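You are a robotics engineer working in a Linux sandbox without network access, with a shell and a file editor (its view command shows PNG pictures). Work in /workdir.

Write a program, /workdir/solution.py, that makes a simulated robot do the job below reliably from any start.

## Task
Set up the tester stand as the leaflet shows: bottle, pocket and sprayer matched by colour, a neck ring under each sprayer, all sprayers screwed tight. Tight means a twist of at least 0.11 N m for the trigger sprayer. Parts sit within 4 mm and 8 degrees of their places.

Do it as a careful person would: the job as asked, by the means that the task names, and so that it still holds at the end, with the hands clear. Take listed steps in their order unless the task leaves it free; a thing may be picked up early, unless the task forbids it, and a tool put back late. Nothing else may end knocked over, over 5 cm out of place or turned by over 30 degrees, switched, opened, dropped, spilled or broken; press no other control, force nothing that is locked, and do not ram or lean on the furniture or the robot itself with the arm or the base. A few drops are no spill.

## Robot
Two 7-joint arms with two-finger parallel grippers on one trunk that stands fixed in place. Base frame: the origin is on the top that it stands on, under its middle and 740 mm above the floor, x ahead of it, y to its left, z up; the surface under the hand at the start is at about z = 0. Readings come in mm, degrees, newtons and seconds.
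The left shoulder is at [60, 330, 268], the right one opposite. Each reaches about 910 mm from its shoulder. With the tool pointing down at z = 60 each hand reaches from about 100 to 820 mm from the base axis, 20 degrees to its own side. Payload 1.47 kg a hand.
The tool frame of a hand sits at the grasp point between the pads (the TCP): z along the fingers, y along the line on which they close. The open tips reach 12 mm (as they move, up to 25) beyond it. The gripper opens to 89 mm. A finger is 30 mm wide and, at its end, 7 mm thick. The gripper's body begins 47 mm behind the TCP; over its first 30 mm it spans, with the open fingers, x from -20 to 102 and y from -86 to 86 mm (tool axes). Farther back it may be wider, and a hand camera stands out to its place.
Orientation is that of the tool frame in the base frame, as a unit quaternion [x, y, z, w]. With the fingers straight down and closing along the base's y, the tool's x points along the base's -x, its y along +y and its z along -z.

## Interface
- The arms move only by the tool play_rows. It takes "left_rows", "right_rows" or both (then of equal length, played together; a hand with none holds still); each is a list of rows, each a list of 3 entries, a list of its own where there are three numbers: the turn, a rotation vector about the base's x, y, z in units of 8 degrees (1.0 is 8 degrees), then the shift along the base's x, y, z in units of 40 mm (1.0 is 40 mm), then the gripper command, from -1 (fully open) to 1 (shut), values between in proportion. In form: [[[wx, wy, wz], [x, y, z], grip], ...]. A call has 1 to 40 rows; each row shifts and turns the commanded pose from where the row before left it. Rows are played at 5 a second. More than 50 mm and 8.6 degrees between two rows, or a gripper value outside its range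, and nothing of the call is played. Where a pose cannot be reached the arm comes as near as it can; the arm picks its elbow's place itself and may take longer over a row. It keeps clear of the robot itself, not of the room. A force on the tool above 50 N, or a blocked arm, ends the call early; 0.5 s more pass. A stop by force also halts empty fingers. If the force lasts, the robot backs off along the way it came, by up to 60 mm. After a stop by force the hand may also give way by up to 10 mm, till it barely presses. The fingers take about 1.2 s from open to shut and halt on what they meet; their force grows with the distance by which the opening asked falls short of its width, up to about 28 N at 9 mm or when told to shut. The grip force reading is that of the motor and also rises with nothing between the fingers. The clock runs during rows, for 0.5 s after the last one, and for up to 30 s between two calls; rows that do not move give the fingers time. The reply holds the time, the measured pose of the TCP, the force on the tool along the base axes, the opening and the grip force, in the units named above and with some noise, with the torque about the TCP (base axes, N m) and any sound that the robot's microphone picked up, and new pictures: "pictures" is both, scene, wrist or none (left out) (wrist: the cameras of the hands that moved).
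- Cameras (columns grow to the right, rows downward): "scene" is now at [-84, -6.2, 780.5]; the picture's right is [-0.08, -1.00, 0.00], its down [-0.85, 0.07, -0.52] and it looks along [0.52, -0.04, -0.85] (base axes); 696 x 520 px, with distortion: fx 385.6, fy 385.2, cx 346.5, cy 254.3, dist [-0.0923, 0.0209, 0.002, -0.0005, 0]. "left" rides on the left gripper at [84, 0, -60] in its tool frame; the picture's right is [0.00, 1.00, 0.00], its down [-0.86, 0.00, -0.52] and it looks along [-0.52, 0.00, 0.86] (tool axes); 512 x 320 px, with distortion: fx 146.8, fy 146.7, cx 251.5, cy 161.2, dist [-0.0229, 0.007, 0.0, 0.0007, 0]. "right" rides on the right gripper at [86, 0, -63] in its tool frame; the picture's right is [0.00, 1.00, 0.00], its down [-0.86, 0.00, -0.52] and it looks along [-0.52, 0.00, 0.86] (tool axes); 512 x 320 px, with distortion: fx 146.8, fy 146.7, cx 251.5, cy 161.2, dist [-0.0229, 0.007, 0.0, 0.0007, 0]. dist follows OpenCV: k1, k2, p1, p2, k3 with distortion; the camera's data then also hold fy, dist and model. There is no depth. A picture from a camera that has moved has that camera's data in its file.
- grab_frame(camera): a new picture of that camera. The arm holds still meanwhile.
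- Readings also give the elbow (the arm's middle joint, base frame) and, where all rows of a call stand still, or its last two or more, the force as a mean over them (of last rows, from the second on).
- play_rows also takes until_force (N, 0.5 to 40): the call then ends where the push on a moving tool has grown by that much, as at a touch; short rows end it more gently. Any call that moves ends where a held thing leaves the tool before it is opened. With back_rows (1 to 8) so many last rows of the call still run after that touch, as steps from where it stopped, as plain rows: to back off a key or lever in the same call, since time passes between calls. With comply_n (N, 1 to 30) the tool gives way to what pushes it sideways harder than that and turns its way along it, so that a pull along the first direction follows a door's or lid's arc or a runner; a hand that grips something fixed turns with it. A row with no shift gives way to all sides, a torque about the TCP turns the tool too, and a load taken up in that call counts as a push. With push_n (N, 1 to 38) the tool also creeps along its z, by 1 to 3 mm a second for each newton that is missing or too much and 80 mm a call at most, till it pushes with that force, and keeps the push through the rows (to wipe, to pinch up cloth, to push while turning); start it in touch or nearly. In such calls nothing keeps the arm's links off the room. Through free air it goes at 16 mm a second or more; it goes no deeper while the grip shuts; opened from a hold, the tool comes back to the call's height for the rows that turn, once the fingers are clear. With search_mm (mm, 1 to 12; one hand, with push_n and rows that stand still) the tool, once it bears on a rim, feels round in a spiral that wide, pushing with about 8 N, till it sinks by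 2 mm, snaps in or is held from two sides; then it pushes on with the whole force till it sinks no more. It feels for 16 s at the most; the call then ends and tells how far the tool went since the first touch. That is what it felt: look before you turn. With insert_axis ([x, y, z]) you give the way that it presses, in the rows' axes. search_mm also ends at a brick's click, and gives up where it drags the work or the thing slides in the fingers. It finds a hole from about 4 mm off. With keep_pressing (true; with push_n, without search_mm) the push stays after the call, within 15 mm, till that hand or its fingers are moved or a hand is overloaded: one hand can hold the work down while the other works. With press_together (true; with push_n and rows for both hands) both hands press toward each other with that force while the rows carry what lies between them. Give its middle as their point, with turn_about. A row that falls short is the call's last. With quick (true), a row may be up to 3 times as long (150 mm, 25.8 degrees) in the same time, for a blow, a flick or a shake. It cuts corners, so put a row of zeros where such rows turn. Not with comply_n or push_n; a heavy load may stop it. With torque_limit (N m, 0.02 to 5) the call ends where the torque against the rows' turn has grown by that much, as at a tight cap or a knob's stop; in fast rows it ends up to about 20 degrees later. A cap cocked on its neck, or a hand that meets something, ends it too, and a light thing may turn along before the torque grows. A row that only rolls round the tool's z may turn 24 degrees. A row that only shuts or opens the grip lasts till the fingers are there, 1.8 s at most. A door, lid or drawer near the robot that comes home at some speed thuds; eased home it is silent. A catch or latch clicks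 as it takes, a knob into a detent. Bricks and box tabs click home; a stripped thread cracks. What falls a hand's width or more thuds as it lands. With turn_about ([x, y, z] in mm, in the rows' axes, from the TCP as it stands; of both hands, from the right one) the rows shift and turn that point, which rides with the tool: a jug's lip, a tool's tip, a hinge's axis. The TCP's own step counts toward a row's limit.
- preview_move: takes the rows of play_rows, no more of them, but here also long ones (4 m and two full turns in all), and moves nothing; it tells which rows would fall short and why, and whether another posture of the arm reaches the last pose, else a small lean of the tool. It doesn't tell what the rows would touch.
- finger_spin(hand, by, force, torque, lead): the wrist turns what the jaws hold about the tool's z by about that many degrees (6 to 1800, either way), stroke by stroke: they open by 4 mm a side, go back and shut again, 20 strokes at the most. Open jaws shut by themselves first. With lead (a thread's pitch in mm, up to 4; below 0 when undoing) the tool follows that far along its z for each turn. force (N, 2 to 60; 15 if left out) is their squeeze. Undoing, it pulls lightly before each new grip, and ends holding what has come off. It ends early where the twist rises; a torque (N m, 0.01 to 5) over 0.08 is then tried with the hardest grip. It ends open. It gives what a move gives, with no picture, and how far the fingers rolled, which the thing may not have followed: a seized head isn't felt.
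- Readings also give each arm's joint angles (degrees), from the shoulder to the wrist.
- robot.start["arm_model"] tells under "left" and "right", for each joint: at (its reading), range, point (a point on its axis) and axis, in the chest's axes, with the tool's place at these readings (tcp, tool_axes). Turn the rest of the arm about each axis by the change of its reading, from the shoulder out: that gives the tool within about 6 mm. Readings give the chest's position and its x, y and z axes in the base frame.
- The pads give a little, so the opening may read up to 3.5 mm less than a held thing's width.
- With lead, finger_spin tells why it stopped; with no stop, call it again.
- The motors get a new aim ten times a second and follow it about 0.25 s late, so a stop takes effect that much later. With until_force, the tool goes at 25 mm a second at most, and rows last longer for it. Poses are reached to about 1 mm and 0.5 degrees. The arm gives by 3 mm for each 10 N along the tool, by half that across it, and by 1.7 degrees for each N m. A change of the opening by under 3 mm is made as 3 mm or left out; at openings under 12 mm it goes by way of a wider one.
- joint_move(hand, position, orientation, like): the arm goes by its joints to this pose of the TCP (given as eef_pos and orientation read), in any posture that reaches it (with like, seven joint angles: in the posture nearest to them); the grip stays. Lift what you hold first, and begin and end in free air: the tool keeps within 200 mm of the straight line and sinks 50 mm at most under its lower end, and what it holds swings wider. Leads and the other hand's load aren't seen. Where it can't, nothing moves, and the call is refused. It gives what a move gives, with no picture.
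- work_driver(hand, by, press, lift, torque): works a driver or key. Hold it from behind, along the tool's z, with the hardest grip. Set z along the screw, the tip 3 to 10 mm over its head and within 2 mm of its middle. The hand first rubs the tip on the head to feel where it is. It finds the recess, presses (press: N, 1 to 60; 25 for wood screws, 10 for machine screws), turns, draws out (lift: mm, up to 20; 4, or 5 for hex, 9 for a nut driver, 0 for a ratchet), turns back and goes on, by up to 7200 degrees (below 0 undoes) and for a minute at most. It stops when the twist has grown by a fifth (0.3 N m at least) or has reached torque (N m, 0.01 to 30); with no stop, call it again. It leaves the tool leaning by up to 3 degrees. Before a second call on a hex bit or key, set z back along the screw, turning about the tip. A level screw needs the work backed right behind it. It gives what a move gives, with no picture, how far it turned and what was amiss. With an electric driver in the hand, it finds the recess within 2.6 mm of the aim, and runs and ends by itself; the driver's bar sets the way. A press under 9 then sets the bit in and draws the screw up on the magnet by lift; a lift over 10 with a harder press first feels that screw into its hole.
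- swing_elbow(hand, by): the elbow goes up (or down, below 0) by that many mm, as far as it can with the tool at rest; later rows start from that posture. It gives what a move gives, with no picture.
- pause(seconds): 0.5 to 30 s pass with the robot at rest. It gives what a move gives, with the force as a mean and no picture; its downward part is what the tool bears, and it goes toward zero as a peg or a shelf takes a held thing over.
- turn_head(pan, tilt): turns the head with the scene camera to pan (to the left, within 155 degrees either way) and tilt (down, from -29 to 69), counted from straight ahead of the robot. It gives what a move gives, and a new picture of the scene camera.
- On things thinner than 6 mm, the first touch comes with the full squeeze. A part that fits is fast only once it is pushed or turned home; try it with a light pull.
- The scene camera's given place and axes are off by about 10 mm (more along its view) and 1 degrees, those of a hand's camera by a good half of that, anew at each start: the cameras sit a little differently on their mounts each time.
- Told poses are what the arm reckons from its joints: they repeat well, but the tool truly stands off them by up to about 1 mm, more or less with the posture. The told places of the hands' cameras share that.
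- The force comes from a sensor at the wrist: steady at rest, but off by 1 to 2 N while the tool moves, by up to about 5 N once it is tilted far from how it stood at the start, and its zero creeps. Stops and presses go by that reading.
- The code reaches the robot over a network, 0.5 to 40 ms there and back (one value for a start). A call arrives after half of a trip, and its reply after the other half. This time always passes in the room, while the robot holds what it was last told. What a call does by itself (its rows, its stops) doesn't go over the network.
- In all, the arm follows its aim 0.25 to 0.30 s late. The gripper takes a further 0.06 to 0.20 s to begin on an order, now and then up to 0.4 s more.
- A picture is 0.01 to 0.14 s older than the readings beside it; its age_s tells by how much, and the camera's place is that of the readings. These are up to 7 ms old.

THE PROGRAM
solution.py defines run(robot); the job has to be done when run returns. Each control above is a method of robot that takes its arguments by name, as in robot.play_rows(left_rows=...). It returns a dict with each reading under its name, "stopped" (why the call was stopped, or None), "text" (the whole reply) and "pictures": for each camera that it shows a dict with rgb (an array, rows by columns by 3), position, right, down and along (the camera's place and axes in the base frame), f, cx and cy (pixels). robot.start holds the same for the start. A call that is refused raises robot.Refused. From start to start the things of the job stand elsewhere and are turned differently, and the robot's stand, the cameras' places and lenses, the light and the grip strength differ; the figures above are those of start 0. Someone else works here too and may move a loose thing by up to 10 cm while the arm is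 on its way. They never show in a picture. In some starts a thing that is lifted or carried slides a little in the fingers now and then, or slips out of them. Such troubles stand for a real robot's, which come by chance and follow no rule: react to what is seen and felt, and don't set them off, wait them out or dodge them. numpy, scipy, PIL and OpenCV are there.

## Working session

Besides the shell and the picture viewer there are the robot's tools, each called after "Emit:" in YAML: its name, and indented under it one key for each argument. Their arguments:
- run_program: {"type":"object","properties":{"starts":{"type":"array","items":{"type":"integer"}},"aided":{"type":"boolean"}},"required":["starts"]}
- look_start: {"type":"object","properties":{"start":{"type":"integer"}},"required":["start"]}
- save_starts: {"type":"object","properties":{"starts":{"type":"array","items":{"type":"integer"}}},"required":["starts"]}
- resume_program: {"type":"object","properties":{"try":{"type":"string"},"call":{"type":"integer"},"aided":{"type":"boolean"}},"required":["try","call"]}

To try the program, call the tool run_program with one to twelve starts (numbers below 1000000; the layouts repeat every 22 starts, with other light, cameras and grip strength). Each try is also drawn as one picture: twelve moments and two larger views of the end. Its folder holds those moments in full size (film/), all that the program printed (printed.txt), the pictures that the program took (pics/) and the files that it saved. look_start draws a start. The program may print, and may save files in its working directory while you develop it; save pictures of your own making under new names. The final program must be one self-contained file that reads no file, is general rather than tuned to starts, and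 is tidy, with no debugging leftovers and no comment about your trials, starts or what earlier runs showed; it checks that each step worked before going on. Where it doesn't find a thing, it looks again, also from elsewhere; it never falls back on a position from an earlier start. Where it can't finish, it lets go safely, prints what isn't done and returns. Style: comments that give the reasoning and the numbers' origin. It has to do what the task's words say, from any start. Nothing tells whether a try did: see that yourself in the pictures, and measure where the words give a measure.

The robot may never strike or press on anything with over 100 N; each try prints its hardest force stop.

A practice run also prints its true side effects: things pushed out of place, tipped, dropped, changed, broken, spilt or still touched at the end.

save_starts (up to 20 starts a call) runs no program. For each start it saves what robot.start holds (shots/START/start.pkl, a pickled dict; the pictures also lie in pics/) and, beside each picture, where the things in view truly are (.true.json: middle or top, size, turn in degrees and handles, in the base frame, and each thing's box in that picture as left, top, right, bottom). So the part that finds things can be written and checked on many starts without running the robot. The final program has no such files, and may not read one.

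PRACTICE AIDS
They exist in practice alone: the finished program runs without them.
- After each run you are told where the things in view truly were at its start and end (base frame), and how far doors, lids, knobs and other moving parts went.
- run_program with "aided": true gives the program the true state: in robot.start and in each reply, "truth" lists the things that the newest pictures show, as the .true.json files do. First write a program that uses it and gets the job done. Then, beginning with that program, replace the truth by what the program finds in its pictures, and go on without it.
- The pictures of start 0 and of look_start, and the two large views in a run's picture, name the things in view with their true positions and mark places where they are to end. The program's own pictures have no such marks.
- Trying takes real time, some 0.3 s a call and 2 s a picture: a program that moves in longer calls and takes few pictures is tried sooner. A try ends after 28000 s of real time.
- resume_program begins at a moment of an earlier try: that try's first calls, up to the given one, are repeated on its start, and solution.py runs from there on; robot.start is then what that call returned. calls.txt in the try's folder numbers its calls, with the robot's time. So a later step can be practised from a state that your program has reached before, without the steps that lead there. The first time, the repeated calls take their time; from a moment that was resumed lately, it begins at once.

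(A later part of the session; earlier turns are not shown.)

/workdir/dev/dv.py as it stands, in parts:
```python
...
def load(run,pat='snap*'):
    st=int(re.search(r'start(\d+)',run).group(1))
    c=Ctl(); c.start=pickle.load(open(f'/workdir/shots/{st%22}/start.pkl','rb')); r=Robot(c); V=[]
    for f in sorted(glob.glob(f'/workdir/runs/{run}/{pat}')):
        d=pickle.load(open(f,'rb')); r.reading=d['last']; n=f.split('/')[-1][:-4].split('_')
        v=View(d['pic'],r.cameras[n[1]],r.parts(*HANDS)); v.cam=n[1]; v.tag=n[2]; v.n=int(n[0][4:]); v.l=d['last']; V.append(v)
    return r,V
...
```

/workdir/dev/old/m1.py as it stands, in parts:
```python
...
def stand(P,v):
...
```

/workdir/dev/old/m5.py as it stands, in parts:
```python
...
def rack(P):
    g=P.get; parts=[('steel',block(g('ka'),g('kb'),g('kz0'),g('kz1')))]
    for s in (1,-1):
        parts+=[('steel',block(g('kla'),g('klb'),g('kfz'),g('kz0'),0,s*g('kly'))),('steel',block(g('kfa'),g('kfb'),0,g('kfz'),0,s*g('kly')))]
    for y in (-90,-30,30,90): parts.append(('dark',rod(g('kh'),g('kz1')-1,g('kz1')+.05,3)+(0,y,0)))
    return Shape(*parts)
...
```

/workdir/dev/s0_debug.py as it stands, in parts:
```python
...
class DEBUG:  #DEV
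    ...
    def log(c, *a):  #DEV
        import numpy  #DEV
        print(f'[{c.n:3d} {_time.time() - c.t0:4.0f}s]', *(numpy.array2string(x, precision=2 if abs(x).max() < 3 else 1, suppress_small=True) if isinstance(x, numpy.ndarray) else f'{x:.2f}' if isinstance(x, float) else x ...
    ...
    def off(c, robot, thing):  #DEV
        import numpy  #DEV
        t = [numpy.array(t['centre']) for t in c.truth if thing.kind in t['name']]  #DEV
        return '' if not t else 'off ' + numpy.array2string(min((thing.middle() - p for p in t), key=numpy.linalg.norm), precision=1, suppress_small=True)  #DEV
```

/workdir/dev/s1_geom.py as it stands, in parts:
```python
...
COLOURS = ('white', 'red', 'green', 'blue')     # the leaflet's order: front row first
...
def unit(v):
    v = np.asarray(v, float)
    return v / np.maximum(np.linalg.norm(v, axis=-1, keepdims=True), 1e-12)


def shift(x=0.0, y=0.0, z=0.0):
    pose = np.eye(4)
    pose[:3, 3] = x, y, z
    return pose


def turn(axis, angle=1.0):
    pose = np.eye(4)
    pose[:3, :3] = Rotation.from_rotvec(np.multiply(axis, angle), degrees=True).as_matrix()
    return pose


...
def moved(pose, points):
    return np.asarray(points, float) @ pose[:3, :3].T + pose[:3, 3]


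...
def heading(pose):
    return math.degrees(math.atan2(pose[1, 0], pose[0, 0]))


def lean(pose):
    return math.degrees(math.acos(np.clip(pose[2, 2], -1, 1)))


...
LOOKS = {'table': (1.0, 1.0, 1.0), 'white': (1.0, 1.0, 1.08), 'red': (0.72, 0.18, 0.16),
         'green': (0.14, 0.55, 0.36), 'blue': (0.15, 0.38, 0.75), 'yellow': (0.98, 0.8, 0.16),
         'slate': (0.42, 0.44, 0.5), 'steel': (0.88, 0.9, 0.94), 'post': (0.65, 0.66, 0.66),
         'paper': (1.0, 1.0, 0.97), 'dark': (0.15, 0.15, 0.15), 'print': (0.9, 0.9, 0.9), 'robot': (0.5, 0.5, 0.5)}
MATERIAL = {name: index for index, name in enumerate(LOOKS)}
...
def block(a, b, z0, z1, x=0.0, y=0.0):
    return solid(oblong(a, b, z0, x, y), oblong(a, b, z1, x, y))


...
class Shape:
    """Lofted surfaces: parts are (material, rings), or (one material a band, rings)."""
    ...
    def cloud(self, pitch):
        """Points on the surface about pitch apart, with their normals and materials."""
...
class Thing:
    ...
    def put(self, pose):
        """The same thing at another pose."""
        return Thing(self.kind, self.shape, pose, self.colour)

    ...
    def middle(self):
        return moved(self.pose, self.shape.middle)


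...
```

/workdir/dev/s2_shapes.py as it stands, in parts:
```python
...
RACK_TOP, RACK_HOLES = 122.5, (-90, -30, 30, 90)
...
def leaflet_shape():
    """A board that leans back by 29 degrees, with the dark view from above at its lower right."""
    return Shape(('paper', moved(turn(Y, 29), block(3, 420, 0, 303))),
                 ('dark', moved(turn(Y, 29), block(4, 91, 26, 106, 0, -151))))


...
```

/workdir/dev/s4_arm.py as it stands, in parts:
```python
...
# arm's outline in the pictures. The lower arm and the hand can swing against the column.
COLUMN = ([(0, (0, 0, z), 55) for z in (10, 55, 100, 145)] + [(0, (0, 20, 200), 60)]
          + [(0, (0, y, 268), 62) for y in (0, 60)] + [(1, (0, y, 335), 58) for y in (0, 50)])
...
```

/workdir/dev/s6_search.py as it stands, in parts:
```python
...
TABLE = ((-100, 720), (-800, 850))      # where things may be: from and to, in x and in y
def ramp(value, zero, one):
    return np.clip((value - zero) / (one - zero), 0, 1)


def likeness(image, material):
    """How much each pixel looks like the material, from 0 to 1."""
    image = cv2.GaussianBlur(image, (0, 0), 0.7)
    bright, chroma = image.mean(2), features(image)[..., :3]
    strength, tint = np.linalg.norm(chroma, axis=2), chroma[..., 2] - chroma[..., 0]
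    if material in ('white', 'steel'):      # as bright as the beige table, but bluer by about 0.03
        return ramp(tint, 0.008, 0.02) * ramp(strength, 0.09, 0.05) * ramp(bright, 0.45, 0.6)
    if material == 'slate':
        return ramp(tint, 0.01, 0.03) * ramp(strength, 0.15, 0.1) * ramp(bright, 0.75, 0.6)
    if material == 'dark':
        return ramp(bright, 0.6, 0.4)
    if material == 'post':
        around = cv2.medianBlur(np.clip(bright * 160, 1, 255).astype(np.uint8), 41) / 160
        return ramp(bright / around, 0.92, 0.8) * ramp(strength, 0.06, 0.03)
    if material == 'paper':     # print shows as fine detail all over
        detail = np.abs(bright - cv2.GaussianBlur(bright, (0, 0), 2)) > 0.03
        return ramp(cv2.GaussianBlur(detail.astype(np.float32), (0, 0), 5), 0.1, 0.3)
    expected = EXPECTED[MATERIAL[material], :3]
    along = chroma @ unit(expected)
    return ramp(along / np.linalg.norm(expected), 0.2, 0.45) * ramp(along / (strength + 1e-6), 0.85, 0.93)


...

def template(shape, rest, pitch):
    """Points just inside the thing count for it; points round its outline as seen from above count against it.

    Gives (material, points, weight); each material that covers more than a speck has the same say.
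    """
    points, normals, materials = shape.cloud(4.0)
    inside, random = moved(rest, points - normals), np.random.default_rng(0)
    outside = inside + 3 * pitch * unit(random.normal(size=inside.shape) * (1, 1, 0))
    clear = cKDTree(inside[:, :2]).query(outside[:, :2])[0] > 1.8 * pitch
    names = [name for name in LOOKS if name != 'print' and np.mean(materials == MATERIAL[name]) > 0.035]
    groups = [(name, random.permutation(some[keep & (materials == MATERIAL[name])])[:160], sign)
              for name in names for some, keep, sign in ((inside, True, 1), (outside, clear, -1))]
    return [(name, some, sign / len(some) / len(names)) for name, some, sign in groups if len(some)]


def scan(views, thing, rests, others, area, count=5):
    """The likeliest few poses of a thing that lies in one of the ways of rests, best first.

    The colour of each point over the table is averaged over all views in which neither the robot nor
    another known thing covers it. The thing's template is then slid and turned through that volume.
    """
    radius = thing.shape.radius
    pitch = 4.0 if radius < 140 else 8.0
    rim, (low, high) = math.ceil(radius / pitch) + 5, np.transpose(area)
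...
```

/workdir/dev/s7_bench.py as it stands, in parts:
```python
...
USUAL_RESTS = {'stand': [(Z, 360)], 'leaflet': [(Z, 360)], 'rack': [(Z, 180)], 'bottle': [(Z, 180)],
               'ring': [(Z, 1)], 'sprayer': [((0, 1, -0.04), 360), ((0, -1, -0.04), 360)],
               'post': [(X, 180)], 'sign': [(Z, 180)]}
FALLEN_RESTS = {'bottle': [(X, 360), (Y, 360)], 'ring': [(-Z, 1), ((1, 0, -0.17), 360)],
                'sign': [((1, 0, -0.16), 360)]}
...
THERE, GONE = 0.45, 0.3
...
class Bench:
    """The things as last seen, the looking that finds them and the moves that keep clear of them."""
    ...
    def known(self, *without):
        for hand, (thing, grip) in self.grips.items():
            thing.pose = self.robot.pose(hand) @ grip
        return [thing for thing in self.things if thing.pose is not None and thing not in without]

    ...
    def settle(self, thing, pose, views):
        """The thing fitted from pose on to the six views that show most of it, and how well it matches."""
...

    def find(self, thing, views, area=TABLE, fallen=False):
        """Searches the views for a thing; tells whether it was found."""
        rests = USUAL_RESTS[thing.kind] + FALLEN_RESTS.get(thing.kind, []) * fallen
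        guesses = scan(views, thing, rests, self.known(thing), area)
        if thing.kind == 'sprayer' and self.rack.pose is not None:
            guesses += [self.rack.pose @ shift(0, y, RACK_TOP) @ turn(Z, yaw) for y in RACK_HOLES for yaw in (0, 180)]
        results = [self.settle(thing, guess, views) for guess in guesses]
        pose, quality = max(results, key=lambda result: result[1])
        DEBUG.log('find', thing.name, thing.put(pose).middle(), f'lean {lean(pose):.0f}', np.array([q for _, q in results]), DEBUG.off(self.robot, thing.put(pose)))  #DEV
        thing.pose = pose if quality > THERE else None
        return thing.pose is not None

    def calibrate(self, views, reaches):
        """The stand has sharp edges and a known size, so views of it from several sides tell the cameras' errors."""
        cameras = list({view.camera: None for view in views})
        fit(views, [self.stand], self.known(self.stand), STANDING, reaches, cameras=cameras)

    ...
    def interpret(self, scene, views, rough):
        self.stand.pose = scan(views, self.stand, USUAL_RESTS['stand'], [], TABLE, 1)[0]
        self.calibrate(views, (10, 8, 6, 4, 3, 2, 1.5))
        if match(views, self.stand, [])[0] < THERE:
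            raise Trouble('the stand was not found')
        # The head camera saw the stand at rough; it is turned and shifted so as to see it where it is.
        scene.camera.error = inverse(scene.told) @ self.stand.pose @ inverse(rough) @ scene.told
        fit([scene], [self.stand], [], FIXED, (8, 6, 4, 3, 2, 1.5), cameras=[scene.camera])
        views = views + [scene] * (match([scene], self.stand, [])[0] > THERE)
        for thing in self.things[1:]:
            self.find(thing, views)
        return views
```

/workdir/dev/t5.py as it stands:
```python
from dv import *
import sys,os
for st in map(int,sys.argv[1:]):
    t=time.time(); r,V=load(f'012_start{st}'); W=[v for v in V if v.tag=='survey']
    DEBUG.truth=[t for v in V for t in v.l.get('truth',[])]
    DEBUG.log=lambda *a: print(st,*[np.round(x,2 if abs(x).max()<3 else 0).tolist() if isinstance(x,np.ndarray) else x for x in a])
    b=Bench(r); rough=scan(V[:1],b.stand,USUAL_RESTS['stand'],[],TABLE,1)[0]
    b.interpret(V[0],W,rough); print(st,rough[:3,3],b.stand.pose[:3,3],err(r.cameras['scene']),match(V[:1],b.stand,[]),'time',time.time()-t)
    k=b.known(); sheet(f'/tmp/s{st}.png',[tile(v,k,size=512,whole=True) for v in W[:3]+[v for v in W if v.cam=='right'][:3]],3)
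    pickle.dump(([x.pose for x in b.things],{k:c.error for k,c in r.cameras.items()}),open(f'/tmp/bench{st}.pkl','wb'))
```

```bash
cd /workdir/dev; python - <<'E'
s=open('s6_search.py').read()
a=s.index("def template"); b=s.index("def scan")
s=s[:a]+'''def template(shape, rest, pitch):
    """Points just inside a material count for the thing; points round it, as seen from above, count against.

    Gives (material, points, weight). Each material that is more than a speck has the same say.
    """
    points, normals, materials = shape.cloud(4.0)
    names = [name for name in LOOKS if name != 'print' and np.mean(materials == MATERIAL[name]) > 0.035]
    random, groups = np.random.default_rng(0), []
    for name in names:
        inside = random.permutation(moved(rest, points - normals)[materials == MATERIAL[name]])
        outside = inside + 3 * pitch * unit(random.normal(size=inside.shape) * (1, 1, 0))
        outside = outside[cKDTree(inside[:, :2]).query(outside[:, :2])[0] > 1.8 * pitch]
        groups += [(name, some[:160], sign / len(some[:160])) for some, sign in ((inside, 1), (outside, -1))]
    return groups


'''+s[b:]
s=s.replace("return ramp(bright, 0.6, 0.4)","return ramp(bright, 0.6, 0.45) * ramp(strength, 0.2, 0.1)")
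open('s6_search.py','w').write(s)
s=open('s4_arm.py').read()
s=s.replace("COLUMN = ([(0, (0, 0, z), 55) for z in (10, 55, 100, 145)] + [(0, (0, 20, 200), 60)]","COLUMN = ([(0, (0, 0, 0), 70)] + [(0, (0, 0, z), 55) for z in (55, 100, 145)] + [(0, (0, 20, 200), 60)]")
open('s4_arm.py','w').write(s)
s=open('s7_bench.py').read()
a=s.index("    def find(self"); b=s.index("    def calibrate")
s=s[:a]+'''    def choose(self, thing, guesses, views):
        """Gives the thing the best of these poses, if the views bear it out."""
        results = [self.settle(thing, guess, views) for guess in guesses]
        pose, quality = max(results, key=lambda result: result[1])
        DEBUG.log('find', thing.name, thing.put(pose).middle(), f'lean {lean(pose):.0f}', np.array([q for _, q in results]), DEBUG.off(self.robot, thing.put(pose)))  #DEV
        # Much of the rack is under sprayers, and the leaflet's rim hardly differs from the table.
        thing.pose = pose if quality > (GONE if thing in (self.rack, self.leaflet) else THERE) else None

    def find(self, views, area=TABLE, fallen=False):
        """Searches the views for the things that are missing."""
        for thing in self.things:
            if thing.kind == 'sprayer' and self.rack.pose is not None and thing is self.sprayers[COLOURS[-1]]:
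                self.find_racked(views)
            if thing.pose is None:
                rests = USUAL_RESTS[thing.kind] + FALLEN_RESTS.get(thing.kind, []) * fallen
                self.choose(thing, scan(views, thing, rests, self.known(), area), views)

    def find_racked(self, views):
        holes = [self.rack.pose @ shift(0, y, RACK_TOP) @ turn(Z, yaw) for y in RACK_HOLES for yaw in (0, 180)]
        for sprayer in reversed(self.sprayers.values()):
            if sprayer.pose is None:
                self.choose(sprayer, holes, views)

'''+s[b:]
s=s.replace("""        for thing in self.things[1:]:
            self.find(thing, views)
""","""        self.find(views)
""")
open('s7_bench.py','w').write(s)
E
export OMP_NUM_THREADS=1; (python t5.py 0 2 4 6 > /tmp/o1 2>&1 & python t5.py 9 11 12 15 > /tmp/o2 2>&1; wait); cat /tmp/o1 /tmp/o2 | grep -v "ring\|bottle\|post\|sign" | sed 's/\.0,/,/g;s/\.0\]/]/g;s/find //;s/, /,/g;s/\b0\.\([0-9]\)/.\1/g' | awk '!(/sprayer/ && /lean 0/ && !/,\.[5-9]|\[\.[5-9]/)'
```

```text
0 leaflet [624,406,133] lean 0 [.2,.19,.15,.21,.36] off [-43.5  -.7   .2]
0 rack [431,-349,61] lean 0 [.63,.61,.51,.25,.29] 
0 red sprayer [422,-439,95] lean 0 [.8,.46,.11,.08,.31,.14,.08,.09] off [-.1  .7 -.5]
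0 white sprayer [423,-320,96] lean 0 [0,0,.23,.18,.78,.49,.19,.22] off [ .8  .3 -.5]
0 blue sprayer [532,-331,18] lean 94 [.86,.78,.86,.87,.85] off [1.4 .4 .4]
0 green sprayer [413,-190,17] lean 90 [.86,.85,.86,.86,.4] off [.6 1.6 .3]
0 [396. -40.   0.] [401.1 -49.5   0. ] [8.5 .8 7.6 1.9 1.6 .7] (.8525667480184212,465) time 35.83924651145935
2 leaflet [628,437,133] lean 0 [.19,.35,.22,.2,.32] off [-39.4  -4.    .2]
2 rack [429,-250,61] lean 0 [.67,.6,.61,.23,.26] 
2 white sprayer [420,-220,95] lean 0 [.27,.18,.24,.16,.74,.48,.22,.15] off [-1.6 -.4 -.5]
2 blue sprayer [321,-293,17] lean 94 [.84,.84,.84,.84,.78] off [-1.6  .4 -.8]
2 green sprayer [410,-122,18] lean 92 [.82,.82,.82,.79,.68] off [-.6 -1.8 -.2]
2 red sprayer [426,-435,16] lean 92 [.8,.8,.84,.8,.65] off [-1.1 -1.6  .6]
2 [404.  40.   0.] [399.6  50.4   0. ] [-8.1 10.4 -.7  2.7 -1.3  .4] (.8439425111981027,414) time 40.83983278274536
4 leaflet [584,669,133] lean 0 [.22,.22,.3,.23,.17] off [-50.3  -8.1   .2]
4 rack [430,-50,61] lean 0 [.53,.3,.34,.34,.28] 
4 blue sprayer [422,-81,96] lean 0 [.13,.08,.64,.43,.29,.18,.33,.14] off [-.4 -.9 -.5]
4 green sprayer [421,40,96] lean 0 [.1,.05,0,0,.26,.16,.75,.44] off [-1.  -.1 -.5]
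4 white sprayer [422,-21,96] lean 0 [.13,.13,0,0,.76,.57,0,0] off [-.5 -.8 -.5]
4 red sprayer [445,-291,15] lean 93 [.86,.87,.86,.87,.7] off [ 1.6 -1.9 -2.9]
4 [420. 264.   0.] [399.9 249.5   0. ] [ 3.4 20.3 -4.6 -.6  .9  2.2] (.8552546694290809,490) time 29.829559564590454
6 leaflet [236,161,133] lean 0 [.12,.13,.07,.2,.15] off [-300.7 -388.5    .2]
6 rack [379,-200,61] lean 0 [.32,.41,.26,.25,.27] 
6 blue sprayer [369,-231,95] lean 0 [.17,.07,.71,.41,.35,.17,.33,.13] off [-2.6 -.8 -.5]
6 green sprayer [370,-110,95] lean 0 [.16,.07,0,0,.31,.16,.68,.35] off [-1.9 -0.  -.5]
6 white sprayer [370,-170,95] lean 0 [.24,.16,0,0,.71,.45,0,0] off [-1.9 -.4 -.5]
6 red sprayer [303,-358,17] lean 94 [.8,.8,.8,.81,.59] off [-1.5 -.8 -.9]
6 [340. 112.   0.] [349.2 100.2  -0. ] [12.4 -5.1 14.2  2.5  2.5 -1.4] (.8630847297813286,409) time 37.12299132347107
9 leaflet [615,574,133] lean 0 [.42,.29,.27,.17,.19] off [-35.8   2.3   .2]
9 rack [430,-51,61] lean 0 [.47,.35,.25,.26,.29] 
9 green sprayer [421,39,95] lean 0 [.14,.13,.11,.14,.29,.15,.69,.39] off [-1.2 -.7 -.5]
9 white sprayer [421,-21,95] lean 0 [.23,.21,.23,.23,.61,.44,0,0] off [-.8 -.6 -.5]
9 blue sprayer [508,-72,18] lean 94 [.7,.71,.65,.58,.66] off [ .6 -.5  .1]
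9 red sprayer [387,-210,18] lean 94 [.8,.8,.8,.65,.43] off [-1.  -.6  0. ]
9 [388. 256.   0.] [399.4 249.4   0. ] [ 8.2  2.  -6.   5.2  1.7  4.5] (.8816713674214757,611) time 37.729095697402954
11 leaflet [429,354,133] lean 0 [.26,.22,.31,.21,.13] off [-52.9  -4.1   .2]
11 rack [329,-400,61] lean 0 [.66,.67,.65,.24,.4] 
11 blue sprayer [320,-430,95] lean 0 [.09,.05,.12,.16,.39,.72,.1,.08] off [-1.9  0.  -.5]
11 green sprayer [414,-279,17] lean 91 [.83,.35,.32,.3,.83] off [-1.  -.3  1.9]
11 red sprayer [408,-554,17] lean 92 [.75,.75,.78,.75,.62] off [-.9 -.4 -1.3]
11 white sprayer [434,-364,19] lean 94 [.82,.32,.29,.85,.29] off [-.6  0.   .9]
11 [292. -88.   0.] [ 299.1 -100.1   -0. ] [10.1 -4.6  2.5  3.1  3.9  5. ] (.8301449754391774,319) time 42.72177529335022
12 leaflet [653,663,133] lean 0 [.72,.77,.21,.28,.31] off [-21.5   1.    .2]
12 rack [429,-50,61] lean 0 [.5,.47,.28,.28,.3] 
12 blue sprayer [420,-80,95] lean 0 [.18,.38,.18,.36,.41,.71,.09,.09] off [-1.6  .1 -.5]
12 green sprayer [421,41,95] lean 0 [.43,.79,.15,.33,0,0,.08,.09] off [-.9  .7 -.5]
12 white sprayer [421,-20,95] lean 0 [0,0,.48,.77,0,0,.19,.22] off [-.6  .4 -.5]
12 red sprayer [426,-182,17] lean 94 [.81,.81,.58,.81,.59] off [-.2  1.2 -.8]
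12 [388. 256.   0.] [399.5 250.8  -0. ] [ 5.   .4 -5.9  2.5  1.9  6.5] (.8612948657644666,594) time 33.86405277252197
15 leaflet [403,-305,133] lean 0 [.2,.24,.22,.21,.19] off [-227.  -622.1    .2]
15 rack [380,-400,61] lean 0 [.66,.67,.54,.35,.32] 
15 blue sprayer [371,-430,96] lean 0 [.12,.12,.13,.15,.48,.8,.13,.13] off [-1.3  .2 -.5]
15 green sprayer [465,-201,17] lean 93 [.85,.86,.85,.47,.85] off [ .9  .9 -1. ]
15 red sprayer [405,-470,17] lean 93 [.75,.74,.29,.76,.29] off [ .8  1.5 -.9]
15 white sprayer [454,-386,18] lean 94 [.87,.87,.86,.52,.36] off [ 0.   .3 -.2]
15 [348. -96.   0.] [350.1 -99.1  -0. ] [ .8  .5  6.8  3.1  1.7 -7.1] (.8012327295365287,359) time 45.46049213409424
```

```bash
cd /workdir/dev; python - <<'E'
s=open('s2_shapes.py').read()
s=s.replace("""return Shape(('paper', moved(turn(Y, 29), block(3, 420, 0, 303))),
                 ('dark', moved(turn(Y, 29), block(4, 91, 26, 106, 0, -151))))""","""return Shape(('dark', moved(turn(Y, 29), block(4, 91, 26, 106, 0, -151))),
                 ('paper', moved(turn(Y, 29), block(3, 420, 0, 303))))""")
open('s2_shapes.py','w').write(s)
E
cat > t6.py <<'E'
from dv import *
import sys,os
DEBUG.log=lambda *a: print(st,*[np.round(x,2 if abs(x).max()<3 else 0).tolist() if isinstance(x,np.ndarray) else x for x in a])
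for st in (0,2,4,6,9,11,12,15):
    r,V=load(f'012_start{st}'); W=[v for v in V if v.tag!='close']
    DEBUG.truth=[t for v in V for t in v.l.get('truth',[])]
    P,C=pickle.load(open(f'/tmp/bench{st}.pkl','rb'))
    for k in C: r.cameras[k].error=C[k]
    b=Bench(r); b.stand.pose=P[0]
    g=scan(W,b.leaflet,USUAL_RESTS['leaflet'],b.known(),TABLE)
    print(DEBUG.off(r,b.leaflet.put(g[0])),heading(g[0]))
    b.choose(b.leaflet,g,W)
E
python t6.py
```

```text
off [ 16.  -15.    0.2] -16.59992546683101
0 find leaflet [650.0, 409.0, 133.0] lean 0 [0.35, 0.39, 0.57, 0.82, 0.32] off [-17.9   2.3   0.2]
off [ 9.  -9.   0.2] -9.519511558930587
2 find leaflet [647.0, 442.0, 133.0] lean 0 [0.5, 0.7, 0.35, 0.34, 0.76] off [-19.8   1.1   0.2]
off [ 26.  -29.    0.2] -30.76075328263175
4 find leaflet [637.0, 666.0, 133.0] lean 0 [0.37, 0.38, 0.38, 0.4, 0.36] off [  3.5 -10.7   0.2]
off [ 3.  -6.   0.2] -13.059718512880798
6 find leaflet [533.0, 546.0, 133.0] lean 0 [0.42, 0.31, 0.28, 0.34, 0.24] off [-4.1 -4.3  0.2]
off [-39.    4.    0.2] -5.979304604980373
9 find leaflet [631.0, 575.0, 133.0] lean 0 [0.87, 0.87, 0.4, 0.35, 0.36] off [-19.7   3.    0.2]
off [  2.  -14.    0.2] -16.59992546683101
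11 find leaflet [485.0, 349.0, 133.0] lean 0 [0.37, 0.32, 0.27, 0.28, 0.25] off [ 3.2 -9.4  0.2]
off [ 10.  -14.    0.2] -9.519511558930587
12 find leaflet [653.0, 663.0, 133.0] lean 0 [0.46, 0.61, 0.78, 0.75, 0.76] off [-21.    0.6   0.2]
off [ 14.  -13.    0.2] -13.059718512880798
15 find leaflet [638.0, 315.0, 133.0] lean 0 [0.39, 0.41, 0.33, 0.34, 0.31] off [ 7.8 -2.3  0.2]
```

```bash
cd /workdir/dev; sed -i 's/b.known(),TABLE)/b.known(),TABLE,20)/' t6.py; time python t6.py | grep find | sed 's/, /,/g;s/\b0\.\([0-9]\)/.\1/g'
```

```text
0 find leaflet [650.0,409.0,133.0] lean 0 [.35,.39,.57,.82,.32,.29,.41,.27,.34,.28,.25,.79,.82,.28,.25,.82,.26,.23,.19,.24] off [-17.9   2.3   .2]
2 find leaflet [647.0,442.0,133.0] lean 0 [.5,.7,.35,.34,.76,.35,.32,.28,.3,.63,.73,.29,.26,.24,.24,.76,.21,.19,.2,.2] off [-19.8   1.1   .2]
4 find leaflet [613.0,680.0,133.0] lean 0 [.37,.38,.38,.4,.36,.38,.6,.34,.3,.33,.78,.52,.36,.25,.34,.72,.78,.24,.4,.3] off [-20.6   2.7   .2]
6 find leaflet [519.0,552.0,133.0] lean 0 [.42,.31,.28,.34,.24,.26,.24,.68,.67,.27,.68,.36,.67,.27,.25,.21,.26,.23,.24,.23] off [-17.6   1.5   .2]
9 find leaflet [631.0,575.0,133.0] lean 0 [.87,.87,.4,.35,.36,.52,.32,.86,.28,.87,.27,.25,.26,.87,.26,.28,.19,.27,.23,.19] off [-19.7   3.    .2]
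11 find leaflet [464.0,360.0,133.0] lean 0 [.37,.32,.27,.28,.25,.67,.46,.72,.24,.31,.24,.73,.25,.72,.29,.21,.21,.21,.18,.24] off [-17.7   1.5   .2]
12 find leaflet [656.0,662.0,133.0] lean 0 [.46,.61,.78,.75,.76,.35,.39,.77,.78,.33,.35,.22,.2,.21,.2,.31,.53,.29,.21,.19] off [-17.6  -.1   .2]
15 find leaflet [613.0,319.0,133.0] lean 0 [.39,.41,.33,.34,.31,.73,.73,.3,.29,.71,.74,.5,.29,.27,.37,.72,.27,.26,.23,.3] off [-17.5   2.    .2]
real	0m47.949s
user	0m53.854s
sys	0m0.348s
```

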